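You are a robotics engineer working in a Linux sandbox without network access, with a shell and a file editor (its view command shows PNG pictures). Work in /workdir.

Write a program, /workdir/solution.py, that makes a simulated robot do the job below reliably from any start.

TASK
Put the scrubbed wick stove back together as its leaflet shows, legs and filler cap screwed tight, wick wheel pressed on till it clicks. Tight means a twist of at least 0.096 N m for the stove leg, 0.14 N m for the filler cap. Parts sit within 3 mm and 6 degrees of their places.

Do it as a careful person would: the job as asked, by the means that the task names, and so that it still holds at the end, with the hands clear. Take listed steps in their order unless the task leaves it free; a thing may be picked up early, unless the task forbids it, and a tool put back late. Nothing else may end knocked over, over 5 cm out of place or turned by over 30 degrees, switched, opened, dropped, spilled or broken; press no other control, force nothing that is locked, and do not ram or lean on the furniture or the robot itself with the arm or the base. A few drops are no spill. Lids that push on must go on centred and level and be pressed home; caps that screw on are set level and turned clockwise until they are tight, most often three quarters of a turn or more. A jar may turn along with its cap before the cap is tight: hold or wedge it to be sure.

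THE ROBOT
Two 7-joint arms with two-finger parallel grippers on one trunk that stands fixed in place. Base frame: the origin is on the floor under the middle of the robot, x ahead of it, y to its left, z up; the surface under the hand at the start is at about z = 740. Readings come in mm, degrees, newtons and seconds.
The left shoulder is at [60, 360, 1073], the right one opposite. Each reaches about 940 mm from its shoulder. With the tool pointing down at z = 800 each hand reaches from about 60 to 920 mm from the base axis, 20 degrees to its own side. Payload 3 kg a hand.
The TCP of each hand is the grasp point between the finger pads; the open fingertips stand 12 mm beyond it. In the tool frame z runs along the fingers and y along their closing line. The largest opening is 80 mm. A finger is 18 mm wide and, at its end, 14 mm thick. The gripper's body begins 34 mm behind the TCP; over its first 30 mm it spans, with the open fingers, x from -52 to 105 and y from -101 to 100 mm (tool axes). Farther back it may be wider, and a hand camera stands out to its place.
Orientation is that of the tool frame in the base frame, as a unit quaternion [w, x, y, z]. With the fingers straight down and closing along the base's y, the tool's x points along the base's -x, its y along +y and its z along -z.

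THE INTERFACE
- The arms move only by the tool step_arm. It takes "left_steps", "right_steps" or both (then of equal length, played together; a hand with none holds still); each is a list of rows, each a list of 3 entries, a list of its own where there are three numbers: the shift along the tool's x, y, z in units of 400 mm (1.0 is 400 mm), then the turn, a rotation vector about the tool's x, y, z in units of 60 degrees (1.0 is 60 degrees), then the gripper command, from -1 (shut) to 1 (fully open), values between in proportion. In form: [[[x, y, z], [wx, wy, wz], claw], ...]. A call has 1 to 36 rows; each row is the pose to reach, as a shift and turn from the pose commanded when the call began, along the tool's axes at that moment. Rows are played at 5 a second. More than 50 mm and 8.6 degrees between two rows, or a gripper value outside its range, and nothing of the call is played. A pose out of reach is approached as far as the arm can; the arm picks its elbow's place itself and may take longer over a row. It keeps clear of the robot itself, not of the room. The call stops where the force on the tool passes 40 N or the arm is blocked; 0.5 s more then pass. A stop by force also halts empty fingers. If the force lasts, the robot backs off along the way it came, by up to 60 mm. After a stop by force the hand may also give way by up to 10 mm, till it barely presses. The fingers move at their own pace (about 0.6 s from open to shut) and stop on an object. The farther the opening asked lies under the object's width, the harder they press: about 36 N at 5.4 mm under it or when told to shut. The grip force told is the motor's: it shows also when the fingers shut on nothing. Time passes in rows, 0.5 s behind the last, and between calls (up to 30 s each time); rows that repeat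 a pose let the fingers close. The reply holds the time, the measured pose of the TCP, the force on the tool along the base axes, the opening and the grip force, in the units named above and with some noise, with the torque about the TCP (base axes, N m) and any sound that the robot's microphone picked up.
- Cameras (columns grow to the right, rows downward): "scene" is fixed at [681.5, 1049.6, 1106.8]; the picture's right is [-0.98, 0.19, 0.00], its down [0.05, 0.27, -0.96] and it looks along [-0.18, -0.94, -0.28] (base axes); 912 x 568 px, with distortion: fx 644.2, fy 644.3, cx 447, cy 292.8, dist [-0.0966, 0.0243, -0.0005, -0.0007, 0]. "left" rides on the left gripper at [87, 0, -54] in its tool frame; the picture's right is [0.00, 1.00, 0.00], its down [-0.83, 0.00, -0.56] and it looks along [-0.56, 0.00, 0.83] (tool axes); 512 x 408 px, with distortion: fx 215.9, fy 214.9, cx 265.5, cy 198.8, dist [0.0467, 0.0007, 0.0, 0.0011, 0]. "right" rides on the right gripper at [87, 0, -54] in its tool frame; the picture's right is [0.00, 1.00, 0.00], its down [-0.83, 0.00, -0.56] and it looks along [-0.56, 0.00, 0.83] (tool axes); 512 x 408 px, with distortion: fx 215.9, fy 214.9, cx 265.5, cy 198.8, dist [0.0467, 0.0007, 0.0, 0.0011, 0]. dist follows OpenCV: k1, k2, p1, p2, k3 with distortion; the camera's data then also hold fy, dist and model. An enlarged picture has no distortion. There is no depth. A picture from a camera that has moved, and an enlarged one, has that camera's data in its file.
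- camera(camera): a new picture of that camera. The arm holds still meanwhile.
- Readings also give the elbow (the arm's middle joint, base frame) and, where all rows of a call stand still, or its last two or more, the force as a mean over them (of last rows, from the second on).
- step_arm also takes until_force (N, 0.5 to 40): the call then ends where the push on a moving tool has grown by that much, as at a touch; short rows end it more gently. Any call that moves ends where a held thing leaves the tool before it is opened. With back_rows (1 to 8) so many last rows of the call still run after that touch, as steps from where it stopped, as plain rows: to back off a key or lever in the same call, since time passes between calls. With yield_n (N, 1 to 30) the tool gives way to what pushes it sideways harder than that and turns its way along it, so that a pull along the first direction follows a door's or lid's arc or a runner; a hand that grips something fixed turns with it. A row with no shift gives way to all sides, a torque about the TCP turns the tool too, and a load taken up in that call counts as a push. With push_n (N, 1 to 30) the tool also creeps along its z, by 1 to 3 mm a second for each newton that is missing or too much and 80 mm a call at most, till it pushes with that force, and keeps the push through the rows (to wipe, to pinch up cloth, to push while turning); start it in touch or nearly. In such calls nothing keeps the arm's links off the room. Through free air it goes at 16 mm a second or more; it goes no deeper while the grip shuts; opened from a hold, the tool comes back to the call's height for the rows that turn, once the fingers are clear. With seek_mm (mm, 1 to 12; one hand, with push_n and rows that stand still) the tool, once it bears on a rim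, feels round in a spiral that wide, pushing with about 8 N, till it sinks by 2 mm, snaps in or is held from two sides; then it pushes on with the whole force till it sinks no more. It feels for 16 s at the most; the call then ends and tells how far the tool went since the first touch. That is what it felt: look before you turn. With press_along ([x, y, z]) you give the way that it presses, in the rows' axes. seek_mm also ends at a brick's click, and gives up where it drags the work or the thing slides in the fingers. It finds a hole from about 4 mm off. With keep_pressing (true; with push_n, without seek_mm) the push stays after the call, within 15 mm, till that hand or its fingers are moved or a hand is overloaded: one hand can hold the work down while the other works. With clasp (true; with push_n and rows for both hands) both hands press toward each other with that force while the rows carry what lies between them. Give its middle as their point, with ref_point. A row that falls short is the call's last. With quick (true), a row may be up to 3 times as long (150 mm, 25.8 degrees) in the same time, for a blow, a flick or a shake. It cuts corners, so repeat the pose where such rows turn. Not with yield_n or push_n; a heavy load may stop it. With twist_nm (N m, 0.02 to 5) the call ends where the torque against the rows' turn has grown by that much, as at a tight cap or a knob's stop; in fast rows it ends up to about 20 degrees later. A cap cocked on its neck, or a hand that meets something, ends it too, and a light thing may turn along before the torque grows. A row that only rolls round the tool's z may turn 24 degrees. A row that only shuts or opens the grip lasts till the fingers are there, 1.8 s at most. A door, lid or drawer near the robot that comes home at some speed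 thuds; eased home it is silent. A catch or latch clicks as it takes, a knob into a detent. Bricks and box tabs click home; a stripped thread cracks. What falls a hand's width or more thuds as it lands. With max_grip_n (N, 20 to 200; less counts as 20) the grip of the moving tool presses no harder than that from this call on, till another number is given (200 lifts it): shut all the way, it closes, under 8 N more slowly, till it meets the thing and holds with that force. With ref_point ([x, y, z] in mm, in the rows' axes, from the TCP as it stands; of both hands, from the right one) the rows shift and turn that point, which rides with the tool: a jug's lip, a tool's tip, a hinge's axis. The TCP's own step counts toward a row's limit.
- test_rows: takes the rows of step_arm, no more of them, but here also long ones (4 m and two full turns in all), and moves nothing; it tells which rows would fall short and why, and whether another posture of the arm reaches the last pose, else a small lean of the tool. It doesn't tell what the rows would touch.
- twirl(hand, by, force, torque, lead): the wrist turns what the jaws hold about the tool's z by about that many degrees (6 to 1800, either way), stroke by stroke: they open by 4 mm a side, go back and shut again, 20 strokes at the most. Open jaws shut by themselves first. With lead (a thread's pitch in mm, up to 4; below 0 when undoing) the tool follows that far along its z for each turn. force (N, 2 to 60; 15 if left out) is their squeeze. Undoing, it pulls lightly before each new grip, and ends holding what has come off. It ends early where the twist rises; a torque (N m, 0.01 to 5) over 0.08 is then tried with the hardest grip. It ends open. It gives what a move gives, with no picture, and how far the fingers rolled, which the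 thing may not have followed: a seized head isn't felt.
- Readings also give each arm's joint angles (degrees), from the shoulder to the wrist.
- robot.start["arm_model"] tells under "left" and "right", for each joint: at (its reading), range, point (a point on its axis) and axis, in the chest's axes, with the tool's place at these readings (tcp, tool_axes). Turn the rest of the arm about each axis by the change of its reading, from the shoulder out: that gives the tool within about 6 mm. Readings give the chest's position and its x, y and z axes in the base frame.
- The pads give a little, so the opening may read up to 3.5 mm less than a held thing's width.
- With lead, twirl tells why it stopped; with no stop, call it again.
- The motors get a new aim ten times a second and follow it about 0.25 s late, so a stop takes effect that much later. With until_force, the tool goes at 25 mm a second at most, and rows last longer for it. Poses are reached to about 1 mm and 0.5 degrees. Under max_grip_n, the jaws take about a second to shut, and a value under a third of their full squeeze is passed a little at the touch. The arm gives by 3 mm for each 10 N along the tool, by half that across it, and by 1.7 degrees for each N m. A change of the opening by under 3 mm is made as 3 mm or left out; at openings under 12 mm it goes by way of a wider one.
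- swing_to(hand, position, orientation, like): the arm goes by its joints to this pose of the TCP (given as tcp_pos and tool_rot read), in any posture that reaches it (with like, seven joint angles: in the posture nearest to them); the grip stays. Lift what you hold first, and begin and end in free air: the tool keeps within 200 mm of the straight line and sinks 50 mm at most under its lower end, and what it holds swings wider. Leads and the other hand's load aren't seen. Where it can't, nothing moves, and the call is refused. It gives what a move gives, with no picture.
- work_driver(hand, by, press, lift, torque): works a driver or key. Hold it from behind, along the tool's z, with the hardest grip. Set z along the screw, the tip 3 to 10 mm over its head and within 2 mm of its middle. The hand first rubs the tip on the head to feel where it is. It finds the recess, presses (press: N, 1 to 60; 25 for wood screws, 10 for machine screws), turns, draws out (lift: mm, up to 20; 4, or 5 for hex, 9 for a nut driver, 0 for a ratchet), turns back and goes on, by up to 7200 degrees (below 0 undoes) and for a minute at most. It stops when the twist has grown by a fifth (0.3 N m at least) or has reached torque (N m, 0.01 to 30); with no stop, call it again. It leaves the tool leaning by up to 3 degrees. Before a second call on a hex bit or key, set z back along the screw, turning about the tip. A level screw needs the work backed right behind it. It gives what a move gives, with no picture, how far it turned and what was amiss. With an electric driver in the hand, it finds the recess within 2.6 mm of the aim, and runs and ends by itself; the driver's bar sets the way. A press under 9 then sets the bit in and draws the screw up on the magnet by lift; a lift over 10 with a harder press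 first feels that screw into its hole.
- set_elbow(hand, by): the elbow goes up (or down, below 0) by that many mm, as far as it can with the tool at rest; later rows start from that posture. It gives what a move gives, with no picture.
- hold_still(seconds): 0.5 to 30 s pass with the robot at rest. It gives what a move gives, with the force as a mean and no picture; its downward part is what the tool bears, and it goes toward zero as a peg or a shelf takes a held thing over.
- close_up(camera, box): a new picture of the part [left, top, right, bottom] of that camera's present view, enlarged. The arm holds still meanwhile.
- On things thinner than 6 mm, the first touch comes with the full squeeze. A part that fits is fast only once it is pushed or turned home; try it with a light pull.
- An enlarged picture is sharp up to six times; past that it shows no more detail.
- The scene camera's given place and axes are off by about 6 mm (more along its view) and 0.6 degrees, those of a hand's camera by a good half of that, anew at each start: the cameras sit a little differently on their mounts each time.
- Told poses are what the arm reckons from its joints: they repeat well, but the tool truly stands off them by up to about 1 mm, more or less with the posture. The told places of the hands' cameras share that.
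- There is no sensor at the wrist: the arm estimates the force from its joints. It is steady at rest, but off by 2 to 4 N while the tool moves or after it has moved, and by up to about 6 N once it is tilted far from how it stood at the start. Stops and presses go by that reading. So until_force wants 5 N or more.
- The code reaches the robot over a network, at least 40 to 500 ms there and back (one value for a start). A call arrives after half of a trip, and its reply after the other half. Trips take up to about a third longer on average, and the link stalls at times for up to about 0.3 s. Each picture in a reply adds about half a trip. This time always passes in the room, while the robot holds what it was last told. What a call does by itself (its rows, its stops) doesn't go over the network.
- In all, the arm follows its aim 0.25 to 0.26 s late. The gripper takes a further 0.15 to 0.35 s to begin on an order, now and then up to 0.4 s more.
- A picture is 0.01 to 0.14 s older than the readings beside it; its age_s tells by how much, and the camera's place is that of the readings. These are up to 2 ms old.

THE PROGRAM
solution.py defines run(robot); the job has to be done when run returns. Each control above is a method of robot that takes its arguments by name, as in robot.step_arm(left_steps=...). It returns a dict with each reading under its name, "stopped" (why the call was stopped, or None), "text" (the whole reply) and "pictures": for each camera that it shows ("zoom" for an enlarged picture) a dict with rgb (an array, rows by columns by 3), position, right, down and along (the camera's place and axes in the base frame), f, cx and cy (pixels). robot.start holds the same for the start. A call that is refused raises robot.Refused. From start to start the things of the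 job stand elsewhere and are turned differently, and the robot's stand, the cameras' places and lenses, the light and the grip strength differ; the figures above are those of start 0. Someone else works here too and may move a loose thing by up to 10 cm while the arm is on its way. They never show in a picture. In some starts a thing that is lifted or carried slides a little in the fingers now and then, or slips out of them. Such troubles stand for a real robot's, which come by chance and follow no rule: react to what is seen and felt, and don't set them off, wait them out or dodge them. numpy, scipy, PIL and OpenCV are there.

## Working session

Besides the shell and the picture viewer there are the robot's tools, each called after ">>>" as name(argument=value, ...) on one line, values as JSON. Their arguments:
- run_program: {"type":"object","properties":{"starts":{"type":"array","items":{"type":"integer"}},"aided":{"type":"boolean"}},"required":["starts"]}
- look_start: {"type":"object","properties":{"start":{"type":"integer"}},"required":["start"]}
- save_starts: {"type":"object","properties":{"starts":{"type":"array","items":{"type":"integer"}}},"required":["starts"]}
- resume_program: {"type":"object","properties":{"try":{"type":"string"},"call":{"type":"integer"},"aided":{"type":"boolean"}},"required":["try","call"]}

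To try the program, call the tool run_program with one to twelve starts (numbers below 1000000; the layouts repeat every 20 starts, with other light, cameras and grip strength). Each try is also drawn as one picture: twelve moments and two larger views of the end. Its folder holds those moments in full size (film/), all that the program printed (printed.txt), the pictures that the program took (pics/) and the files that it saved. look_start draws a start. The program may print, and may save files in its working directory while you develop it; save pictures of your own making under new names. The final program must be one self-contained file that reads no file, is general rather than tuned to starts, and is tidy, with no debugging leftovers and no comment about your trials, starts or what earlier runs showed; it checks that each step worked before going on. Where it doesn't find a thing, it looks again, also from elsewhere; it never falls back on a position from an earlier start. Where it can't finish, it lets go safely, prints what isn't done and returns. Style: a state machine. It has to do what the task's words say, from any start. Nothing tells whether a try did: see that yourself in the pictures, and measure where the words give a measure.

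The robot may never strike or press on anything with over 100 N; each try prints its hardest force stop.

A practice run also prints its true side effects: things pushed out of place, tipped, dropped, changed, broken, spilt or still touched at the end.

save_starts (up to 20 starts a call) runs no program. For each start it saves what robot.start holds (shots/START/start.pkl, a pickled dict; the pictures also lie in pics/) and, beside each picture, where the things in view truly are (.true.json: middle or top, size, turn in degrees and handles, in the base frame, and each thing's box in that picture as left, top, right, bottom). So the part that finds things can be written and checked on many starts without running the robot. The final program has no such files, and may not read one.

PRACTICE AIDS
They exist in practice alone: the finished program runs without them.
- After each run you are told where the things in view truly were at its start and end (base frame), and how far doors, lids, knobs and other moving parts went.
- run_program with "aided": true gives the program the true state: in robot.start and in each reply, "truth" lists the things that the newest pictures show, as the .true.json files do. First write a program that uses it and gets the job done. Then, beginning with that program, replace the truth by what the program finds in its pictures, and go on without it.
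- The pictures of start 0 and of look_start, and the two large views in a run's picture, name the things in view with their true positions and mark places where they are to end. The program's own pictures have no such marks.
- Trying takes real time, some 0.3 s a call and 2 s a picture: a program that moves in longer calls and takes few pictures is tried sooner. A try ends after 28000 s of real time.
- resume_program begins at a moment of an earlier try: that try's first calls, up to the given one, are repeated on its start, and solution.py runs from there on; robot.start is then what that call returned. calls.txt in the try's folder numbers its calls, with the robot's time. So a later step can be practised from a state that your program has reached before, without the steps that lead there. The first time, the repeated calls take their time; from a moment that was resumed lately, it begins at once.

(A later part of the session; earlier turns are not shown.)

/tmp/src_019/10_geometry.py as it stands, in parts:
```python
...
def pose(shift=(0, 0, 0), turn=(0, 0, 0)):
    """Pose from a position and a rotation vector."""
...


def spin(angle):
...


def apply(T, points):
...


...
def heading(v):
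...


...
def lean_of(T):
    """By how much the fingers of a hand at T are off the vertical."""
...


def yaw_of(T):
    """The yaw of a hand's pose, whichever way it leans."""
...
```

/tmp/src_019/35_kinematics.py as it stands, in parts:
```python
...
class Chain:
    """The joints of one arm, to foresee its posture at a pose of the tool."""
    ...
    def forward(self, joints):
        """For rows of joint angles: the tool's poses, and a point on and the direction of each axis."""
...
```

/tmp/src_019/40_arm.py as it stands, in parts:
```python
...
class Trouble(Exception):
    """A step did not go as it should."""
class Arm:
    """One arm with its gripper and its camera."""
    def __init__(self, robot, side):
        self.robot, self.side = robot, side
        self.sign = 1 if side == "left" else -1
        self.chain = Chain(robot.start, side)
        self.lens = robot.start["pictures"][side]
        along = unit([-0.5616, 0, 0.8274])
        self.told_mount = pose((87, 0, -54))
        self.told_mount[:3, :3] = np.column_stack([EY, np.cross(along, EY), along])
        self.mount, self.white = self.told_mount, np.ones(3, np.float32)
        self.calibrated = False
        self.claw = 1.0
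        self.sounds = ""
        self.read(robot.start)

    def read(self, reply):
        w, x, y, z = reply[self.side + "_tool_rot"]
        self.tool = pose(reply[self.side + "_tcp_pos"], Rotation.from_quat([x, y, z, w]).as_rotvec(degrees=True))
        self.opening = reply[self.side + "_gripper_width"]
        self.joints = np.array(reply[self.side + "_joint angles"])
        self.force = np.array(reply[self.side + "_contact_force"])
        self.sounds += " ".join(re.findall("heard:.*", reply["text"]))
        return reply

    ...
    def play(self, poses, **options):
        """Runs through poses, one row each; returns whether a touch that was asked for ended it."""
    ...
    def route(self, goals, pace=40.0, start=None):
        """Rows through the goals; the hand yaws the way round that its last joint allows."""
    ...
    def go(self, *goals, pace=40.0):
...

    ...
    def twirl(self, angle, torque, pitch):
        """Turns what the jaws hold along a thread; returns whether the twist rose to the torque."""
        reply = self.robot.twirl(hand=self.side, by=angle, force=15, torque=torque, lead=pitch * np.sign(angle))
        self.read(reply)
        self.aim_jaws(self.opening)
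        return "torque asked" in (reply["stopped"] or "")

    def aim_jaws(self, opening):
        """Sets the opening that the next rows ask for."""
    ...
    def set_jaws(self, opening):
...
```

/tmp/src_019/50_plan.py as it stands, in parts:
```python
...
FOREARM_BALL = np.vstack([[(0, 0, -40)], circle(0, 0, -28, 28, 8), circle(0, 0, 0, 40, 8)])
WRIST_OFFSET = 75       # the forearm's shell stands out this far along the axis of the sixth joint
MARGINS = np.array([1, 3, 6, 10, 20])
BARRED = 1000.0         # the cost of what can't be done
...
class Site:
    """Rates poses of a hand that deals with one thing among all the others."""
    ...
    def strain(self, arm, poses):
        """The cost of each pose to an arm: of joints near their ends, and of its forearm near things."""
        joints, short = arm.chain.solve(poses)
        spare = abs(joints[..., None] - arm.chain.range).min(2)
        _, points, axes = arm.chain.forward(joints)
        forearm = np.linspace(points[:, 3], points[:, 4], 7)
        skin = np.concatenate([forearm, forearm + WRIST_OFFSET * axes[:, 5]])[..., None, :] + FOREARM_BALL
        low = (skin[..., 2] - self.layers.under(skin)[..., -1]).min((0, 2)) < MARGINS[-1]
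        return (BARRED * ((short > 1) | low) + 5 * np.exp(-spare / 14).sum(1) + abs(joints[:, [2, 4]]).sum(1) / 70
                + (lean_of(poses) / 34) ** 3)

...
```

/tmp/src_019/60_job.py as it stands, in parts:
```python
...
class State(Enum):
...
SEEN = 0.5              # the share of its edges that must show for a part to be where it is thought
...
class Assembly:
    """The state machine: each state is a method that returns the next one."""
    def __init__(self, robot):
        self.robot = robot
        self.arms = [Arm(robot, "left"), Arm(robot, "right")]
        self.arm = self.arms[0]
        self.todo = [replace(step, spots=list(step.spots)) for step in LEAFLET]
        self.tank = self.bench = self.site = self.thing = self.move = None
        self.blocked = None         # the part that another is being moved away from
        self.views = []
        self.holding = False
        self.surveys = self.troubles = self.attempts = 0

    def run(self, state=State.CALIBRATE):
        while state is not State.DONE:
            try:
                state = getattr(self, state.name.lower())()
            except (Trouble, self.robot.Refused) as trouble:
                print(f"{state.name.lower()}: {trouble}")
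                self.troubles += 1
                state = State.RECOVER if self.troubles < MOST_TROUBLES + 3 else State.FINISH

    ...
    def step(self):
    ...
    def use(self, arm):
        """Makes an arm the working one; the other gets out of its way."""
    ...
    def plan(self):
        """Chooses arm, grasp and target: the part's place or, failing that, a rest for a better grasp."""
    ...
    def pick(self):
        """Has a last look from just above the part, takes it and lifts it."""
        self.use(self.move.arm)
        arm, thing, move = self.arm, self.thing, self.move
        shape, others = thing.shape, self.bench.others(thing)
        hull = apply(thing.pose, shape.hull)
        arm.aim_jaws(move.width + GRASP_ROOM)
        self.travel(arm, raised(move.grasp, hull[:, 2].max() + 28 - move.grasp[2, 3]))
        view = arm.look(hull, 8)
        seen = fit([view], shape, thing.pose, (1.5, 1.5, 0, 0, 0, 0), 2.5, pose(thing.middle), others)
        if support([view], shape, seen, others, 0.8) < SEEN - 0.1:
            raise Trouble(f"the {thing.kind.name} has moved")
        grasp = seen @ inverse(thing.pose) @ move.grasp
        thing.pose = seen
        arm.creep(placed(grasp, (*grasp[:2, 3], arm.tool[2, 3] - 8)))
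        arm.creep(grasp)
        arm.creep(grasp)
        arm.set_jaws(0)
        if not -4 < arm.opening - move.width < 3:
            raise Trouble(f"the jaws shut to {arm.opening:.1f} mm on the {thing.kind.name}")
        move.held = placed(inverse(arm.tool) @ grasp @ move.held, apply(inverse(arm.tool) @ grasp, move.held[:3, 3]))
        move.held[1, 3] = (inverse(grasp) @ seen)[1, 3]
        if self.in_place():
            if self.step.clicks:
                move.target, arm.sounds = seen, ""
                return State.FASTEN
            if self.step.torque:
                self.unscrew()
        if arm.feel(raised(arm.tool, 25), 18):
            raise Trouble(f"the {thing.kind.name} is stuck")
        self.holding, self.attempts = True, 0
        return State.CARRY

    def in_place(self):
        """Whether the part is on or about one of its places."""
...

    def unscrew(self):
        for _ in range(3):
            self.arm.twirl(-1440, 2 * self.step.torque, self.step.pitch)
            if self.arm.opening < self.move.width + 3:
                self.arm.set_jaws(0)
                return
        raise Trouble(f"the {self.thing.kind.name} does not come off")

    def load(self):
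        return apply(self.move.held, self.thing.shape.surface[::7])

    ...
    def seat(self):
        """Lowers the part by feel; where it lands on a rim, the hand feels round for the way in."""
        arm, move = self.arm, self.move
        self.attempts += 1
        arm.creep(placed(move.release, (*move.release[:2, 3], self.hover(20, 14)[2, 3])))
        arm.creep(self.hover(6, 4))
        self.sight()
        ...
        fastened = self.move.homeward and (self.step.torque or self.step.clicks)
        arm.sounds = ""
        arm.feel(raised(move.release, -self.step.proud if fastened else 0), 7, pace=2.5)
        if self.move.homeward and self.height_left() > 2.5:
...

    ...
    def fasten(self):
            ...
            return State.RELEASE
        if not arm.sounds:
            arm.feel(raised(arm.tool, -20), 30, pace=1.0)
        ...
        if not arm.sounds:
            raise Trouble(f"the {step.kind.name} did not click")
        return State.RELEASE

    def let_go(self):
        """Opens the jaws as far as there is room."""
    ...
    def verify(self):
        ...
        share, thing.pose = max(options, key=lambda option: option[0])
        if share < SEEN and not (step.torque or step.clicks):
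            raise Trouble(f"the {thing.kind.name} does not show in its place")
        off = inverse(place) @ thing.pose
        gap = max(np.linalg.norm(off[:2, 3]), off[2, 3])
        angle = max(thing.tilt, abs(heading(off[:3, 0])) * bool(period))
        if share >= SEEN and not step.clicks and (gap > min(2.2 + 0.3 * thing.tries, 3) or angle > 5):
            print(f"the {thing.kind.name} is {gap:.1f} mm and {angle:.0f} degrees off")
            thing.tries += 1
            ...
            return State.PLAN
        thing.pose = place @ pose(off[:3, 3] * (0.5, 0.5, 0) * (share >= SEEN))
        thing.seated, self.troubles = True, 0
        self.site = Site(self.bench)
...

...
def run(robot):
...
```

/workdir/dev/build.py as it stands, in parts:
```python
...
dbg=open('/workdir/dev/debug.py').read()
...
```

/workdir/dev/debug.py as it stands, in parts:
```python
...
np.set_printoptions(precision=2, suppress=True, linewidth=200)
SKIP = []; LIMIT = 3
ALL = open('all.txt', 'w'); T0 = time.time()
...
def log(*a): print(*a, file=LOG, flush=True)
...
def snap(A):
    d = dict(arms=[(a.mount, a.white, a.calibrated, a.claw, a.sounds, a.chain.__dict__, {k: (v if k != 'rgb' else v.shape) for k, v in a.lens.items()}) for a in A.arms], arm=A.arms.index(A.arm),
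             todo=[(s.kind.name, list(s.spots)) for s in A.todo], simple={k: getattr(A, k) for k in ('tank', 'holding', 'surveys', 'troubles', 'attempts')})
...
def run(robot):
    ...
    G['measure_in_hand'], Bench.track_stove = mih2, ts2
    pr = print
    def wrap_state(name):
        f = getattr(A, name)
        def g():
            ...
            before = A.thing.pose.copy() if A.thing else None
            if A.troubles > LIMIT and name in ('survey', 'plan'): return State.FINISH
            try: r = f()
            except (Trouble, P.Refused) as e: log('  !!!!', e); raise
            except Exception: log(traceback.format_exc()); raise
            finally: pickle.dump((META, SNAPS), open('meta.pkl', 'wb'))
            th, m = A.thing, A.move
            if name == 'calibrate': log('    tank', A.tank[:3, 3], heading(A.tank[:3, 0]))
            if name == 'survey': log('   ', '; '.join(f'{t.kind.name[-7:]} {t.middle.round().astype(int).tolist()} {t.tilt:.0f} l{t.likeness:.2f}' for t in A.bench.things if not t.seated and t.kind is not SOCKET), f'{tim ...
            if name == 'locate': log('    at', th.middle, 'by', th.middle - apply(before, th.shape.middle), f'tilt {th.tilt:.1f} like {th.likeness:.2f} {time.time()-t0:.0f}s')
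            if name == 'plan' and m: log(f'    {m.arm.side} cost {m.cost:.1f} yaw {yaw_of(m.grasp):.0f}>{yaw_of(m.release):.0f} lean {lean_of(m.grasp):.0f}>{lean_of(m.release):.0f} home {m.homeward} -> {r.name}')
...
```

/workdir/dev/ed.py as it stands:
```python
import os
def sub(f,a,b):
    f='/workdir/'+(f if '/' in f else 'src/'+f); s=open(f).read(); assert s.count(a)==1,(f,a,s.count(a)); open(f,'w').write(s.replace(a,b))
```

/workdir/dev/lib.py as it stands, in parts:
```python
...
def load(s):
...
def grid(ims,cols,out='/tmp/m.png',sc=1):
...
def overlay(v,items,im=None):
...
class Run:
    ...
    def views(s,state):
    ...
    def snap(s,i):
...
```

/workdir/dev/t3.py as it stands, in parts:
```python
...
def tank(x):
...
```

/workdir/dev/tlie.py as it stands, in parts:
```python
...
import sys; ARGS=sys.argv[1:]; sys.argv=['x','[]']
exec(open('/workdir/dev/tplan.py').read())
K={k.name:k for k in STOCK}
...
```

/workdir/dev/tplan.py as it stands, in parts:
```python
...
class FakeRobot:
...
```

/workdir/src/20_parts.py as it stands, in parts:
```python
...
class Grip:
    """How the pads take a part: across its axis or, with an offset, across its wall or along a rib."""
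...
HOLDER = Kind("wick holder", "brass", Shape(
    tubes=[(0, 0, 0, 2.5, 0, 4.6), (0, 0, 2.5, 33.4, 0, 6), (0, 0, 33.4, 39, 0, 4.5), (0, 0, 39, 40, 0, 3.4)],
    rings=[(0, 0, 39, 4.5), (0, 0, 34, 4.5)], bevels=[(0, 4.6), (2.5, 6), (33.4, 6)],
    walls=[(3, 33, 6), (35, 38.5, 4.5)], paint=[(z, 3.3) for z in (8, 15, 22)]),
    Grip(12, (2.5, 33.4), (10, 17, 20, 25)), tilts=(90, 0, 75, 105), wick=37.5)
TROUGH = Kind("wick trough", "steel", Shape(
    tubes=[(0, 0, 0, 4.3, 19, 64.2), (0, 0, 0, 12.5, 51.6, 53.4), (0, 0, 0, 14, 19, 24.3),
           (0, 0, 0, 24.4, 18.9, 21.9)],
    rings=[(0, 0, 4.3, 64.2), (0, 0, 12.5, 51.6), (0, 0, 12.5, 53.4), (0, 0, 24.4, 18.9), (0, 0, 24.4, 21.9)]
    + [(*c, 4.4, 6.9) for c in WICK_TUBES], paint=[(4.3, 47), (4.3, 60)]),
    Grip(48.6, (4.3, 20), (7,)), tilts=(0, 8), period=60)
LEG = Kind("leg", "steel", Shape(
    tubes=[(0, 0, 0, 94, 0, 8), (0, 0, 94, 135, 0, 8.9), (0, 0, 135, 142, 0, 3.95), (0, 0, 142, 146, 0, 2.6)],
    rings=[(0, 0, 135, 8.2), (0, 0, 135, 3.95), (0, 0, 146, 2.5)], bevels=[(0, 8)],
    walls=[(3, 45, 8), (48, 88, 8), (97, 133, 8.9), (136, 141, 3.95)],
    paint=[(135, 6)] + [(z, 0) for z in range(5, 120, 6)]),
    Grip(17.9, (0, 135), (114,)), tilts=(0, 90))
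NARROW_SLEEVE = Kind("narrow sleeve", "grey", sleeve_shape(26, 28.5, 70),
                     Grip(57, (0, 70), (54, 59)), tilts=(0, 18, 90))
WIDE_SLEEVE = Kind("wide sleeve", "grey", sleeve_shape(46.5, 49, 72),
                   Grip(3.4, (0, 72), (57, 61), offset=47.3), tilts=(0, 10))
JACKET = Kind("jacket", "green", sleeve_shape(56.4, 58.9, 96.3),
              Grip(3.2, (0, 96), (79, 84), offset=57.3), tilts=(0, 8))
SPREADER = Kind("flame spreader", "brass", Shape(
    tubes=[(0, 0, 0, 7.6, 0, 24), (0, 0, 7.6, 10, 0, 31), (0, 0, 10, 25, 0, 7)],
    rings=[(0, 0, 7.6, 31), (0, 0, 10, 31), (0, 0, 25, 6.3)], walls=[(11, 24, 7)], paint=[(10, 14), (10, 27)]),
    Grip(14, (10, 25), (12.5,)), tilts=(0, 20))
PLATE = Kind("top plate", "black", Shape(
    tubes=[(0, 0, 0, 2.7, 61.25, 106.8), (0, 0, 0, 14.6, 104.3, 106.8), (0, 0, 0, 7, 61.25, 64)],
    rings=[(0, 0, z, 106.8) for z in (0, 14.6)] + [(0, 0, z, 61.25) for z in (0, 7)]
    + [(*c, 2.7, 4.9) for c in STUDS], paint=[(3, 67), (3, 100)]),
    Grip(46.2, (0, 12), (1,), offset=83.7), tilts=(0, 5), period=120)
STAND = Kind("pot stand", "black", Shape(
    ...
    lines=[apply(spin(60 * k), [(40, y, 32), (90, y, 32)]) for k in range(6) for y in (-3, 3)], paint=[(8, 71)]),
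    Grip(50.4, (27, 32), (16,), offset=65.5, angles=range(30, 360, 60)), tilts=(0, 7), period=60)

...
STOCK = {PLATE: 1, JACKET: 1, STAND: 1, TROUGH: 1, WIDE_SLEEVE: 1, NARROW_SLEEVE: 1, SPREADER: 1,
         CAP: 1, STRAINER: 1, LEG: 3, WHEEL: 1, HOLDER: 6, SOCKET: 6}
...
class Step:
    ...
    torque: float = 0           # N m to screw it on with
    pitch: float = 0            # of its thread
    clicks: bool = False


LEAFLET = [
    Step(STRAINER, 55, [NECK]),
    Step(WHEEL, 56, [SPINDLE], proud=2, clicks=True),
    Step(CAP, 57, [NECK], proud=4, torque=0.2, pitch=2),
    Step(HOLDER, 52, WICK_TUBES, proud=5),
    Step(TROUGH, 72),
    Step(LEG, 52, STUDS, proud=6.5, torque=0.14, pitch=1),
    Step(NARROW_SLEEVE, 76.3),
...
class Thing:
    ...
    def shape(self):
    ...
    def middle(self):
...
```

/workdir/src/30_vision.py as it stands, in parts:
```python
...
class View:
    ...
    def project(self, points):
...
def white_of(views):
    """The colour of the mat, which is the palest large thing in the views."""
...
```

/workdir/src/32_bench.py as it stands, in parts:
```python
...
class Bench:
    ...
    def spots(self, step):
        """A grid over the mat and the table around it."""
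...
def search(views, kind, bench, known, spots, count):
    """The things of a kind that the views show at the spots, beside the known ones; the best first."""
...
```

```bash
cd /workdir; cat > /tmp/s6.py <<'E'
exec(open('/workdir/dev/lib.py').read())
st=pickle.load(open('/workdir/shots/10/start.pkl','rb'))
img=cv2.imread(glob.glob('/workdir/shots/10/pics/000_scene.png')[0])[...,::-1].copy()
cam=st['pictures']['scene']; Rm=np.array([cam['right'],cam['down'],cam['along']])
def pr(P): 
    u,_=cv2.projectPoints(np.array(P,float).reshape(-1,3)-cam['position'],cv2.Rodrigues(Rm)[0],np.zeros(3),np.array([[cam['f'],0,cam['cx']],[0,cam['f'],cam['cy']],[0,0,1]]),np.array(cam['dist'])); return u.reshape(-1,2).astype(int)
for side in('left','right'):
    c=Chain(st,side); T,p,a=c.forward(np.array([st[side+'_joint angles']])); print(side,p[0,3:],a[0,5])
R=Run('017_start8'); d=R.snap(3); c=Chain.__new__(Chain); c.__dict__.update(d['arms'][1][5]); print(d['bench'])
for l in open('/workdir/runs/017_start8/all.txt') if os.path.exists('/workdir/runs/017_start8/all.txt') else []:
    if l.startswith(('294 ','399 ','402 ')):
        j=np.array(eval(re.findall(r'\[[^\]]*\]',l)[-1])); T,p,a=c.forward(j[None]); print(j,p[0,3:],a[0,5])
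E
python /tmp/s6.py; ls runs/019_start110/film runs/019_start110 | head -30
```

```text
left [[  -7.21  360.72 1392.58]
 [ 362.1   334.04 1261.6 ]
 [ 362.1   334.04 1261.6 ]
 [ 449.83  327.99 1154.53]] [ 0.07  1.   -0.  ]
right [[  49.57 -351.31 1399.3 ]
 [ 339.02 -108.33 1292.05]
 [ 339.02 -108.33 1292.05]
 [ 406.83  -52.42 1184.96]] [-0.63  0.77  0.  ]
(np.float64(749.8910243469657), array([[ 390., -495.],
       [ 751.,  383.]]))
[-99.6 -47.2 125.  125.6  57.7  12.3   5.1] [[ 170.64 -110.78 1253.18]
 [ 465.94 -134.61  995.25]
 [ 465.94 -134.61  995.25]
 [ 590.37 -171.34  946.78]] [ 0.26  0.96 -0.06]
[-126.    71.8   75.5  158.6  -98.3   65.9   32.3] [[ -55.44 -654.88 1152.31]
 [ 287.36 -540.34  998.47]
 [ 287.36 -540.34  998.47]
 [ 366.22 -493.91  894.52]] [-0.53  0.85 -0.03]
[-131.8   75.1   88.   161.1  -88.7   73.4   29.3] [[ -82.39 -643.01 1151.71]
 [ 284.04 -536.66 1058.37]
 [ 284.04 -536.66 1058.37]
 [ 365.4  -494.89  954.36]] [-0.49  0.87 -0.03]
runs/019_start110:
all.txt
calls.txt
film
film.png
log.txt
meta.pkl
pics
printed.txt
solution.py

runs/019_start110/film:
00_0s.png
01_43s.png
02_83s.png
03_165s.png
04_236s.png
05_335s.png
06_478s.png
07_660s.png
08_952s.png
09_1249s.png
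10_1464s.png
11_1650s.png
```

```bash
cd /workdir; python - <<'E'
exec(open('/workdir/dev/lib.py').read())
ims=[np.array(Image.open(f'/workdir/runs/019_start110/film/{f}').convert('RGB')) for f in ('00_0s.png','05_335s.png','09_1249s.png','10_1464s.png')]
print(ims[0].shape); grid(ims,2,sc=.75)
E
```

```text
(400, 640, 3)
```

View /tmp/m.png

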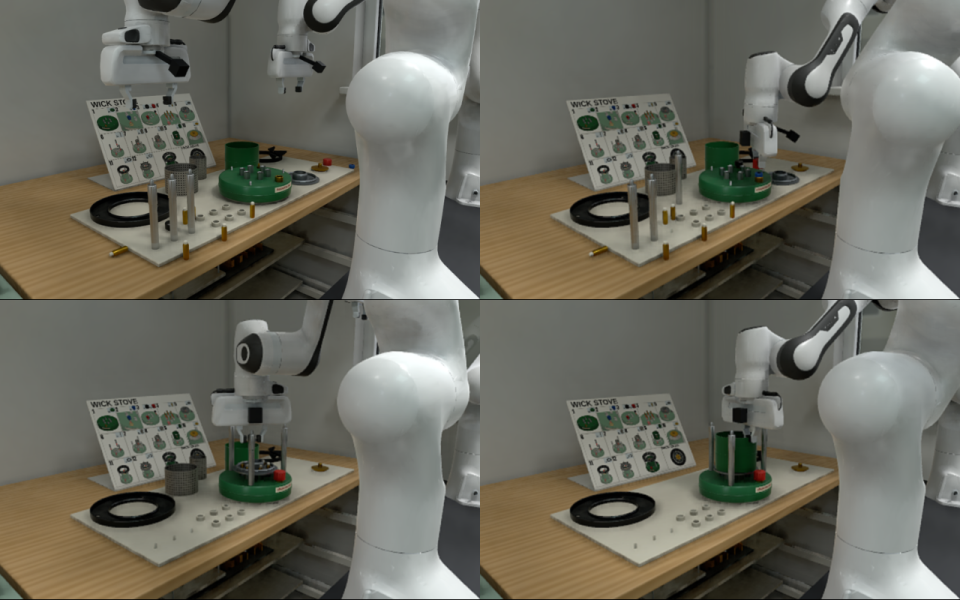

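```bash
cd /workdir; python - <<'E'
exec(open('/workdir/dev/lib.py').read())
ims=[np.array(Image.open(f'/workdir/runs/019_start110/film/{f}').convert('RGB'))[:260,60:500] for f in ('01_43s.png','04_236s.png','06_478s.png','07_660s.png','08_952s.png','11_1650s.png')]
grid(ims,3,sc=1)
E
for t in 43 236 478 660 952; do awk -v t=$t '{for(i=1;i<=NF;i++) if($i=="t" && $(i+1)>=t){print $2,$3, $(NF-7),$(NF-6),$(NF-5),$(NF-4),$(NF-3),$(NF-2),$(NF-1); exit}}' runs/019_start110/all.txt; done
```

```text
step_arm right [31.7, 28.1, 11.1, 103.7, -6.9, 49.3, 106.0]
step_arm left [-21.2, 9.7, 10.4, 127.0, 3.1, 46.5, -133.2]
step_arm left [13.5, 51.9, 11.2, 73.1, 14.6, 94.2, -149.8]
step_arm left [17.8, 17.3, 11.6, 113.3, -2.1, 61.9, 10.1]
twirl left [-13.6, 39.9, 49.5, 98.8, -34.9, 57.4, -200.8]
```

View /tmp/m.png

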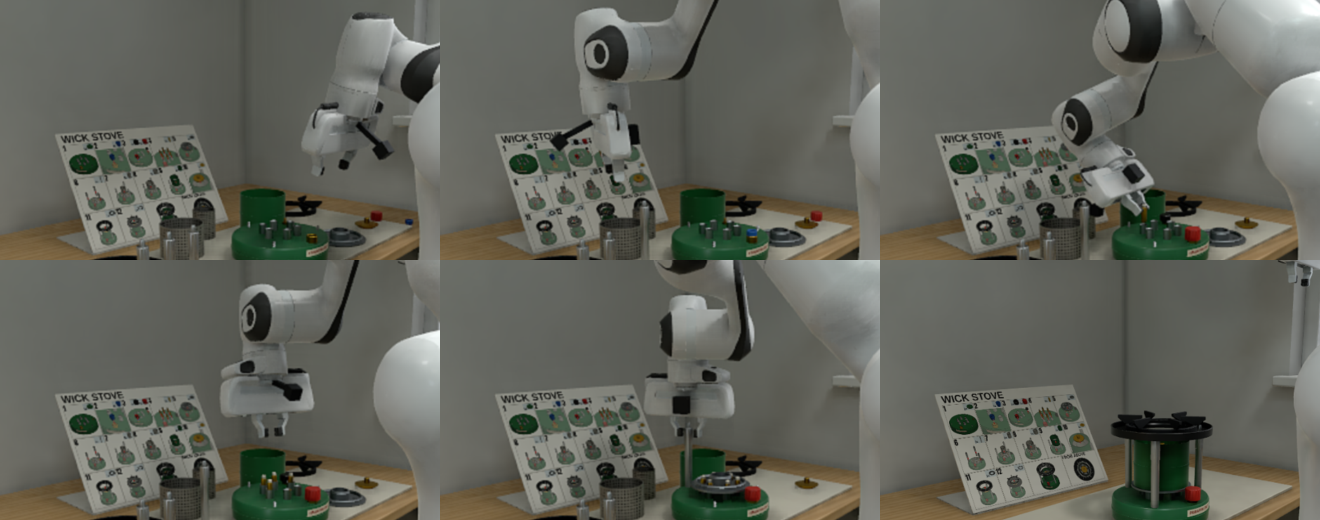

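```bash
cd /workdir; python - <<'E'
exec(open('/workdir/dev/ed.py').read())
sub('50_plan.py','''WRIST_OFFSET = 75       # the forearm's shell stands out this far along the axis of the sixth joint
''','''FOREARM_SHELL = (0, 42, 84)     # it stands out along the axis of the sixth joint, toward the other arm
''')
sub('50_plan.py','''        skin = np.concatenate([forearm, forearm + WRIST_OFFSET * axes[:, 5]])[..., None, :] + FOREARM_BALL
''','''        skin = np.vstack([forearm - arm.sign * out * axes[:, 5] for out in FOREARM_SHELL])[..., None, :] + FOREARM_BALL
''')
sub('20_parts.py','''    pitch: float = 0            # of its thread
''','''    pitch: float = 0            # of its thread
    turn: float = 0             # the degrees that its thread is long
''')
sub('20_parts.py','torque=0.2, pitch=2)','torque=0.2, pitch=2, turn=690)')
sub('20_parts.py','torque=0.14, pitch=1)','torque=0.14, pitch=1, turn=1400)')
sub('40_arm.py','''        """Turns what the jaws hold along a thread; returns whether the twist rose to the torque."""
        reply = self.robot.twirl(hand=self.side, by=angle, force=15, torque=torque, lead=pitch * np.sign(angle))
        self.read(reply)
        self.aim_jaws(self.opening)
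        return "torque asked" in (reply["stopped"] or "")
''','''        """Turns what the jaws hold along a thread; returns how far, and whether the twist rose to the torque."""
        reply = self.robot.twirl(hand=self.side, by=angle, force=15, torque=torque, lead=pitch * np.sign(angle))
        self.read(reply)
        self.aim_jaws(self.opening)
        return abs(float(re.search(r"rolled: (\\S+)", reply["text"])[1])), "torque asked" in (reply["stopped"] or "")
''')
sub('60_job.py','''        if self.in_place():
            if self.step.clicks:
                move.target, arm.sounds = seen, ""
                return State.FASTEN
            if self.step.torque:
                self.unscrew()
''','''        if self.in_place():
            if self.step.clicks or self.step.torque and thing.tries < 2:
                move.target, arm.sounds = seen, ""
                return State.FASTEN
            if self.step.torque:
                self.unscrew()
''')
sub('60_job.py','''    def unscrew(self):
        for _ in range(3):
            self.arm.twirl(-1440, 2 * self.step.torque, self.step.pitch)
            if self.arm.opening < self.move.width + 3:
                self.arm.set_jaws(0)
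                return
        raise Trouble(f"the {self.thing.kind.name} does not come off")
''','''    def unscrew(self):
        """Winds up the wrist, undoes the part by the length of its thread and takes hold of it again."""
        arm, left = self.arm, self.step.turn + 90
        arm.set_jaws(self.move.width + 8)
        arm.go(arm.tool @ spin(arm.joints[6] + 90))
        for _ in range(3):
            if left > 30 and arm.opening > self.move.width + 3:
                left -= arm.twirl(-left, 2 * self.step.torque, self.step.pitch)[0]
        arm.set_jaws(0)
''')
sub('60_job.py','''        self.holding = False
        if step.torque:
            if not any(arm.twirl(1440, step.torque, step.pitch) for _ in range(3)):
                raise Trouble(f"the {step.kind.name} does not get tight")
            return State.RELEASE
''','''        self.holding = False
        if step.torque:
            turn = 0
            for _ in range(4):
                rolled, tight = arm.twirl(1440, step.torque, step.pitch)
                turn += rolled
                if tight:
                    self.felt_home = turn > 0.8 * step.turn
                    return State.RELEASE
            raise Trouble(f"the {step.kind.name} does not get tight")
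''')
sub('60_job.py','''            raise Trouble(f"the {step.kind.name} did not click")
        return State.RELEASE
''','''            raise Trouble(f"the {step.kind.name} did not click")
        self.felt_home = True
        return State.RELEASE
''')
sub('60_job.py','''        self.holding = False
        self.surveys =''','''        self.holding = False
        self.felt_home = False      # whether the part has clicked, or run down its whole thread
        self.surveys =''')
sub('60_job.py','''        self.use(self.move.arm)
        arm, thing, move = self.arm, self.thing, self.move
''','''        self.use(self.move.arm)
        self.felt_home = False
        arm, thing, move = self.arm, self.thing, self.move
''')
sub('60_job.py','''        if share < SEEN and not (step.torque or step.clicks):
            raise Trouble(f"the {thing.kind.name} does not show in its place")
        off = inverse(place) @ thing.pose
        gap = max(np.linalg.norm(off[:2, 3]), off[2, 3])
        angle = max(thing.tilt, abs(heading(off[:3, 0])) * bool(period))
        if share >= SEEN and not step.clicks and (gap > min(2.2 + 0.3 * thing.tries, 3) or angle > 5):
''','''        if self.felt_home:
            thing.pose = place
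        elif share < SEEN:
            raise Trouble(f"the {thing.kind.name} does not show in its place")
        off = apply(inverse(place), thing.middle) - shape.middle
        gap = max(np.linalg.norm(off[:2]), off[2])
        angle = max(thing.tilt, abs(heading((inverse(place) @ thing.pose)[:3, 0])) * bool(period))
        if gap > min(2.2 + 0.3 * thing.tries, 3) or angle > 5:
''')
sub('60_job.py','''        thing.pose = place @ pose(off[:3, 3] * (0.5, 0.5, 0) * (share >= SEEN))
''','''        thing.pose = place @ pose(off * (0.5, 0.5, 0))
''')
E
grep -h "twirl" runs/019_start110/log.txt | head -2 | cut -c1-250; cat dev/tplan.py; cat dev/tsearch.py
```

```text
    #184 twirl {'hand': 'right', 'by': 1440, 'force': 15, 'torque': 0.2, 'lead': 2} p[471.0, 44.8, 827.1] F[-0.2, -1.1, 0.0] w49.0 fingers rolled: 709.0 | strokes: 7 | stopped: the twist at the wrist rose to the torque asked for
    #413 twirl {'hand': 'left', 'by': 1440, 'force': 15, 'torque': 0.14, 'lead': 1} p[645.3, 47.9, 929.1] F[-1.0, -0.3, -0.8] w29.0 fingers rolled: 1140.0 | strokes: 7
exec(open('/workdir/dev/lib.py').read())
import os
class FakeRobot:
    Refused=KeyError
    def __init__(s,n): s.start=pickle.load(open(f'/workdir/shots/{n%20}/start.pkl','rb'))
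def bench_of(s):
    if isinstance(s,str):
        R=Run(s); i=[k for k,x in enumerate(R.snaps) if x[1]=='CHOOSE'][0]; return R.snap(i)['b'],int(s.split('start')[1])
    D=load(s); views=D['surveyleft']+D['surveyright']; b=Bench(D['tankright'],views); fn=f'/tmp/all{s}.pkl'
    if not os.path.exists(fn):
        for kind,n in STOCK.items(): b.things+=search(views,kind,b,b.things,b.spots(np.clip(kind.shape.radius/6,2.5,4.5)),n)[:n]
        pickle.dump([(t.kind.name,t.pose,t.likeness) for t in b.things[1:]],open(fn,'wb'))
    else: b.things+=[Thing([k for k in STOCK if k.name==n][0],T,l) for n,T,l in pickle.load(open(fn,'rb'))]
    return b,s
if __name__=='__main__':
  for s in eval(sys.argv[1]):
    b,n=bench_of(s); tank=b.tank.pose; print('==',s,tank[:2,3].round(),(b.mat-tank[:2,3]).round().tolist())
    A=Assembly(FakeRobot(n)); A.bench=b; A.tank=tank
    for a in A.arms: a.can_follow=lambda g:True
    A.use=lambda arm:setattr(A,'arm',arm); st=State.CHOOSE; loops=0
    while A.todo:
        t0=time.time()
        if st is not State.LOCATE: A.choose(); loops=0
        A.site=Site(b,A.thing); th=A.thing
        try: st=A.plan()
        except Trouble as e: print('  !!',e,th.middle.round(),round(th.tilt)); st=None
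        if st is State.LOCATE: print('  clear',A.thing.kind.name); continue
        if st is State.CHOOSE: print('  postponed',th.kind.name,th.middle.round(),A.move and round(A.move.cost,1)); continue
        if st:
            m=A.move
            if m.cost>11 or th.kind is STAND or not m.homeward or len(sys.argv)>2:
                print(f'  {th.kind.name:14s} l{th.likeness:.2f} {th.middle.round()} tilt {th.tilt:3.0f} {m.arm.side[0]} cost {m.cost:4.1f} yaw {yaw_of(m.grasp):4.0f}>{yaw_of(m.release):4.0f} lean {lean_of(m.grasp):2.0f}>{lean_of(m.release):2.0f} crowd {A.site.crowding([m.grasp],m.width+10)[0]} {A.site.crowding([m.release],m.width)[0]} {"" if m.homeward else "REST "+str(m.target[:2,3].round())} {time.time()-t0:.1f}s')
            loops+=1
            if not m.homeward and loops<4: th.pose=m.target; st=State.LOCATE; continue
            th.pose=raised(m.target,-A.step.proud); i,_=A.nearest_place(th.pose)
        else: i=0; th.pose=A.places(A.step)[0]
        A.troubles=0; th.seated=True; del A.step.spots[i]; st=State.CHOOSE
        if not A.step.spots: del A.todo[0]
exec(open('/workdir/dev/lib.py').read())
NAMES={'brass wick holder':HOLDER,'wick trough':TROUGH,'narrow flame sleeve':NARROW_SLEEVE,'wide flame sleeve':WIDE_SLEEVE,'chimney jacket':JACKET,'flame spreader':SPREADER,'stove top plate':PLATE,'pot stand':STAND,'fuel strainer':STRAINER,'stove leg':LEG}
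def survey_of(s):
    if not isinstance(s,str):
        D=load(s); return D['surveyleft']+D['surveyright'],D['tankright'],s
    R=Run(s); V=R.views(1)[:14]
    for own in (V[:7],V[7:]):
        w=white_of(own)
        for v in own: v.white=w
    return V,R.snap(1)['simple']['tank'],int(s.split('start')[1])
if __name__=='__main__':
  for s in eval(sys.argv[1]):
    views,tank,n=survey_of(s); t00=time.time()
    b=Bench(tank,views); print(s,'mat',(b.mat-tank[:2,3]).round(0).tolist())
    tr=truth(n)
    for kind,n in STOCK.items():
        t0=time.time(); f=search(views,kind,b,b.things,b.spots(np.clip(kind.shape.radius/6,2.5,4.5)),n); b.things+=f[:n]
        errs=[]
        for t in tr:
            if NAMES[t['name']] is kind and f:
                g=min(f[:n],key=lambda g:np.linalg.norm(g.middle-t['centre'])); errs.append((round(float(np.linalg.norm(g.middle-t['centre'])),1),round(g.tilt),t['tilt']))
        bad=[e for e in errs if e[0]>3.5 or abs(e[1]-e[2])>7]
        if kind is not SOCKET and (bad or len(f)<n or f[n-1].likeness<.58 or (len(f)>n and f[n].likeness>f[n-1].likeness-.15)):
            print(f'  {kind.name:16s} {time.time()-t0:.1f}s',np.array([g.likeness for g in f[:n+1]]),bad,f[:n][-1].middle.round() if f else '')
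    print('  wheel',[(t.middle.round(),round(t.tilt),round(t.likeness,2)) for t in b.things if t.kind is WHEEL],'%.0fs'%(time.time()-t00))
    pickle.dump([(t.kind.name,t.pose,t.likeness) for t in b.things[1:]],open(f'/tmp/all{s}.pkl','wb'))
```

```bash
cd /workdir; grep -ho "heard:[^|]*" runs/01[6-9]*/log.txt | sort | uniq -c; cat dev/build.py; python - <<'E'
exec(open('/workdir/dev/ed.py').read())
sub('20_parts.py','Grip(48.6, (4.3, 20), (7,)), tilts=(0, 8), period=60)','Grip(48.6, (4.3, 20), (7,)), tilts=(0, 8, 20, 32, 45), period=60)')
sub('20_parts.py','Grip(17.9, (0, 135), (114,)), tilts=(0, 90))','Grip(17.9, (0, 135), (114,)), tilts=(0, 90, 80, 100, 68, 112))')
sub('20_parts.py','Grip(57, (0, 70), (54, 59)), tilts=(0, 18, 90))','Grip(57, (0, 70), (54, 59)), tilts=(0, 18, 90, 35, 70))')
sub('20_parts.py','offset=47.3), tilts=(0, 10))','offset=47.3), tilts=(0, 10, 22, 35, 90))')
sub('20_parts.py','offset=57.3), tilts=(0, 8))','offset=57.3), tilts=(0, 8, 20, 32, 90))')
sub('20_parts.py','Grip(14, (10, 25), (12.5,)), tilts=(0, 20))','Grip(14, (10, 25), (12.5,)), tilts=(0, 20, 148, 40))')
sub('20_parts.py','tilts=(0, 5), period=120)','tilts=(0, 5, 15, 27, 40), period=120)')
sub('20_parts.py','tilts=(0, 7), period=60)','tilts=(0, 7, 18, 30, 42), period=60)')
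E
cat > dev/tsv.py <<'E'
# tsv.py run:snap[:kind] ... -> repeats a survey's search offline
exec(open('/workdir/dev/lib.py').read())
def survey_views(R,i):
    V=R.views(i)
    for k in range(0,len(V),7):
        w=white_of(V[k:k+7])
        for v in V[k:k+7]: v.white=w
    return V
if __name__=='__main__':
  ims=[]
  for a in sys.argv[1:]:
    run,i,*name=a.split(':'); i=int(i); R=Run(run); d=R.snap(i+1); b=d['b']; V=survey_views(R,i)[:int(os.environ.get('NV',14))]
    kind=R.snap(i)['th'].kind if not name else [k for k in STOCK if k.name.endswith(name[0])][0]
    order=list(STOCK); b.things=[t for t in b.things if t.seated or order.index(t.kind)<order.index(kind)]
    n=STOCK[kind]-sum(t.kind is kind for t in b.things); t0=time.time()
    f=search(V,kind,b,b.things,b.spots(np.clip(kind.shape.radius/6,2.5,4.5)),n)
    print(a,kind.name,'%.0fs'%(time.time()-t0),[(g.middle.round().astype(int).tolist(),round(g.tilt),round(g.likeness,2)) for g in f[:n+2]])
    if f:
        g=f[min(n,len(f))-1]
        for v in sorted(V,key=lambda v:np.linalg.norm(v.project(g.middle)-(256,204)))[:2]: ims+=[overlay(v,[(g.shape,g.pose)])]
  if ims: grid(ims,min(4,len(ims)),sc=.68)
E
python dev/tsv.py 019_start115:163:plate
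```

```text
      3 heard: snap
     15 heard: snap 
      1 heard: thud 
import sys,glob,pickle,base64,zlib
src=''.join(open(f).read() for f in sorted(glob.glob('/workdir/src/*.py')))
if len(sys.argv)>1 and sys.argv[1]=='final': open('/workdir/solution.py','w').write(src); sys.exit()
dbg=open('/workdir/dev/debug.py').read()
import os
if os.environ.get('SKIP'): dbg=dbg.replace('SKIP = []','SKIP = '+repr(os.environ['SKIP'].split(',')))
if os.environ.get('LIMIT'): dbg=dbg.replace('LIMIT = 3','LIMIT = '+os.environ['LIMIT'])
if len(sys.argv)>2:
    n,name,blob=pickle.load(open(sys.argv[1]+'/meta.pkl','rb'))[1][int(sys.argv[2])]
    dbg=dbg.replace('RESUME = None',f'RESUME = ({n},{name!r},{base64.b64encode(zlib.compress(blob))!r})'); print('resume at call',n,name)
open('/workdir/solution.py','w').write(src+dbg)
019_start115:163:plate top plate 36s [([565, 105, 785], 15, 0.77), ([667, -448, 757], 0, 0.27)]
```

View /tmp/m.png

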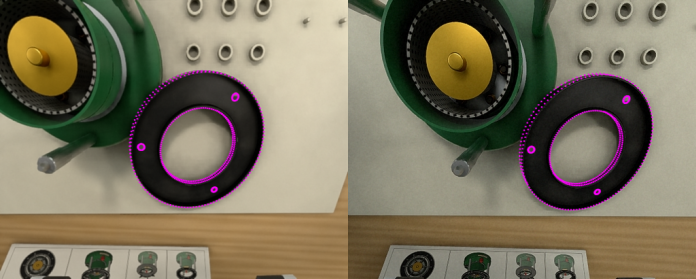

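```bash
cd /workdir; python - <<'E'
exec(open('/workdir/dev/ed.py').read())
sub('40_arm.py','''        self.sounds = ""
''','''        self.clicked = False
''')
sub('40_arm.py','''        self.sounds += " ".join(re.findall("heard:.*", reply["text"]))
''','''        self.clicked |= bool(re.search("heard:.*(snap|click)", reply["text"]))
''')
sub('60_job.py','move.target, arm.sounds = seen, ""','move.target, arm.clicked = seen, False')
sub('60_job.py','''        arm.sounds = ""
''','''        arm.clicked = False
''')
s=open('src/60_job.py').read().replace('if not arm.sounds:','if not arm.clicked:'); open('src/60_job.py','w').write(s)
s=open('dev/debug.py').read().replace('a.sounds','a.clicked')
s=s.replace("SKIP = []; LIMIT = 3","SKIP = []; LIMIT = 3; DROPS = {}")
s=s.replace('''    pr = print
''','''    rng, go = np.random.default_rng(int(abs(sum(robot.start['left_tcp_pos'])) * 10 + robot.start['pictures']['left']['f'] * 100)), Arm.go
    def go2(s, *goals, pace=40.0):
        if pace == 30.0 and A.move.homeward and DROPS.get(A.thing.kind.name, 0) > 0 and A.troubles == 0 and (A.thing.kind not in (HOLDER, LEG) or rng.random() < DROPS[A.thing.kind.name] / len(A.step.spots)):
            DROPS[A.thing.kind.name] -= 1
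            rows = (s.route(goals, pace) + [goals[-1]] * 3)[:36]; k = int(rng.integers(0, len(rows) - 4)); R = s.rows(rows[:k + 3])
            for r in R[s.side + '_steps'][k:]: r[2] = float(np.clip((s.opening + 16) / 40 - 1, -1, 1))
            s.read(P.step_arm(**R)); log(f'    DROP at row {k} of {len(rows) - 3}', s.tool[:3, 3]); s.play([s.tool] * 4); s.set_jaws(0)
            A.holding = False
            raise Trouble('dropped')
        return go(s, *goals, pace=pace)
    Arm.go = go2
''')
s=s.replace('''            if A.troubles > LIMIT and name in ('survey', 'plan'): return State.FINISH
''','''            if A.troubles > LIMIT and name in ('survey', 'plan'):
                if not DROPS or A.step.kind in (TROUGH, LEG, PLATE) or (A.step.kind is NARROW_SLEEVE and len(A.todo) < 2): return State.FINISH
                log('  !!!! GIVE UP', A.step.kind.name); A.troubles = 0; A.holding = False
                if A.step.kind is NARROW_SLEEVE: A.todo = [x for x in A.todo if x.kind is not SPREADER]
                if len(A.step.spots) > 1: del A.step.spots[0]
                else: del A.todo[0]
                if A.thing in A.bench.things and not A.thing.seated: A.thing.tries += 9
                return State.CHOOSE
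''')
s=s.replace('''            except (Trouble, P.Refused) as e: log('  !!!!', e); raise
''','''            except (Trouble, P.Refused) as e:
                log('  !!!!', e)
                if DROPS and 'to be seen' in str(e) or 'no way' in str(e) and DROPS: A.troubles += LIMIT
                raise
''')
open('dev/debug.py','w').write(s)
s=open('dev/build.py').read().replace("if len(sys.argv)>2:","if os.environ.get('DROPS'): dbg=dbg.replace('DROPS = {}','DROPS = {k.name: 2 if k in (HOLDER, LEG) else 1 for k in STOCK}' if os.environ['DROPS']=='all' else 'DROPS = '+os.environ['DROPS'])\nif len(sys.argv)>2:",1)
open('dev/build.py','w').write(s)
E
cat > dev/tp1.py <<'E'
# tp1.py run:snap(survey)[:kind] -> search + plan offline ; run:snap(PLAN) -> plan
exec(open('/workdir/dev/tplan.py').read().split("if __name__")[0]); exec(open('/workdir/dev/tsv.py').read().split("if __name__")[0])
def assembly(run,i):
    R=Run(run); d=R.snap(i); A=Assembly(FakeRobot(int(run.split('start')[1]))); A.bench=d['b']; A.tank=d['b'].tank.pose
    A.todo=[replace(next(s for s in LEAFLET if s.kind.name==n),spots=sp) for n,sp in d['todo']]; A.thing=d['th']; A.arm=A.arms[d['arm']]
    for a,x in zip(A.arms,d['arms']): a.can_follow=lambda g:True; a.chain.__dict__.update(x[5])
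    A.use=lambda arm:setattr(A,'arm',arm); return A,R
def show(A):
    for _ in range(5):
        th=A.thing; A.site=Site(A.bench,th); t0=time.time()
        try: st=A.plan()
        except Trouble as e: print('  !!',e,th.middle.round(),round(th.tilt),'%.0fs'%(time.time()-t0)); return
        m=A.move
        if st is not State.PICK: print('  ->',st,A.thing.kind.name,A.thing.middle.round()); continue
        print(f'  {th.kind.name:14s} {th.middle.round()} tilt {th.tilt:3.0f} {m.arm.side[0]} cost {m.cost:4.1f} w{m.width:.0f} yaw {yaw_of(m.grasp):4.0f}>{yaw_of(m.release):4.0f} lean {lean_of(m.grasp):2.0f}>{lean_of(m.release):2.0f} {"HOME" if m.homeward else "REST "+str(m.target[:2,3].round())} {time.time()-t0:.1f}s')
        if m.homeward: return
        th.pose=m.target
if __name__=='__main__':
  for a in sys.argv[1:]:
    run,i,*name=a.split(':'); i=int(i); A,R=assembly(run,i); print(a)
    if R.snaps[i][1]=='SURVEY':
        A,R=assembly(run,i+1); kind=A.step.kind; b=A.bench; b.things=[t for t in b.things if t.seated or t.kind is not kind]
        f=search(survey_views(R,i)[:14],kind,b,b.things,b.spots(np.clip(kind.shape.radius/6,2.5,4.5)),len(A.step.spots))[:len(A.step.spots)]; b.things+=f; A.thing=f[-1]
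    show(A)
E
python dev/tp1.py 019_start115:163; python dev/tplan.py "['019_start110','019_start102','019_start104','019_start128',21,23,25,27,28,30]" 2>&1 | cut -c1-150
```

```text
019_start115:163
  top plate      [565. 105. 785.] tilt  15 l cost  3.1 w46 yaw -125>-150 lean 15> 0 HOME 0.6s
== 019_start110 [555.  46.] [[-114.0, -440.0], [243.0, 440.0]]
  clear leg
  leg            l0.78 [494. 352. 822.] tilt   0 l cost 12.2 yaw  -40> -40 lean  0> 0 crowd 0.0 0.0 REST [611. 216.] 0.8s
  postponed leg [611. 216. 823.] None
  wick holder    l0.82 [545. 507. 745.] tilt  92 l cost 17.0 yaw   91> -70 lean 32>60 crowd 0.0 0.5  0.4s
  pot stand      l0.87 [ 789. -310.  764.] tilt   0 r cost  4.0 yaw   67>  60 lean  0> 0 crowd 0.0 0.0  0.3s
== 019_start102 [505. -56.] [[-114.0, -439.0], [244.0, 441.0]]
  wick holder    l0.75 [366. 118. 744.] tilt  90 l cost 17.1 yaw  178>-140 lean 30>60 crowd 0.0 0.5  0.5s
  pot stand      l0.80 [ 672. -434.  763.] tilt   0 r cost  4.1 yaw   21>   0 lean  0> 0 crowd 0.0 0.0  0.5s
== 019_start104 [605. -56.] [[-114.0, -439.0], [244.0, 440.0]]
  wick holder    l0.78 [511. 239. 769.] tilt   0 r cost 13.8 yaw   20>  90 lean 30>30 crowd 4.5 0.0  1.0s
  pot stand      l0.84 [ 800. -406.  764.] tilt   0 r cost  4.1 yaw   79>  60 lean  0> 0 crowd 0.0 0.0  0.5s
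== 019_start128 [505. -55.] [[-115.0, -440.0], [242.0, 440.0]]
  wick wheel     l0.72 [478. 398. 748.] tilt   0 l cost 13.0 yaw  110> 140 lean 30>30 crowd 2.5 0.0  0.5s
  wick holder    l0.77 [440. 410. 744.] tilt  90 l cost 13.6 yaw   91>-170 lean 45>45 crowd 0.5 0.0  0.4s
  wick holder    l0.75 [405. 262. 767.] tilt   0 r cost 11.5 yaw   30>-150 lean 30>30 crowd 2.0 0.0  1.1s
  pot stand      l0.90 [ 701. -437.  763.] tilt   0 r cost  4.1 yaw   32>  -0 lean  0> 0 crowd 0.0 0.0  0.4s
== 21 [ 456. -104.] [[-115.0, -440.0], [243.0, 440.0]]
  pot stand      l0.92 [ 686. -471.  767.] tilt   0 r cost  4.2 yaw   16>  -0 lean  0> 0 crowd 0.0 0.0  0.4s
== 23 [455. -55.] [[-115.0, -440.0], [242.0, 439.0]]
  wick holder    l0.85 [316. 218. 745.] tilt  91 r cost 15.4 yaw -176>-170 lean 46>45 crowd 0.5 0.5  0.8s
  pot stand      l0.72 [ 648. -468.  764.] tilt   7 r cost  5.2 yaw  -45>  60 lean  7> 0 crowd 0.0 0.0  0.4s
Traceback (most recent call last):
  File "/workdir/dev/tplan.py", line 17, in <module>
    b,n=bench_of(s); tank=b.tank.pose; print('==',s,tank[:2,3].round(),(b.mat-tank[:2,3]).round().tolist())
        ~~~~~~~~^^^
  File "/workdir/dev/tplan.py", line 9, in bench_of
    D=load(s); views=D['surveyleft']+D['surveyright']; b=Bench(D['tankright'],views); fn=f'/tmp/all{s}.pkl'
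  File "<string>", line 7, in load
FileNotFoundError: [Errno 2] No such file or directory: '/workdir/dev/sv/25.pkl'
```

```bash
cd /workdir; DROPS=all LIMIT=4 python dev/build.py; python -c "
import ast;ast.parse(open('/workdir/solution.py').read())"; grep -n "^SKIP" solution.py; python -m pyflakes solution.py 2>/dev/null | head
```

```text
1856:SKIP = []; LIMIT = 4; DROPS = {k.name: 2 if k in (HOLDER, LEG) else 1 for k in STOCK}
```

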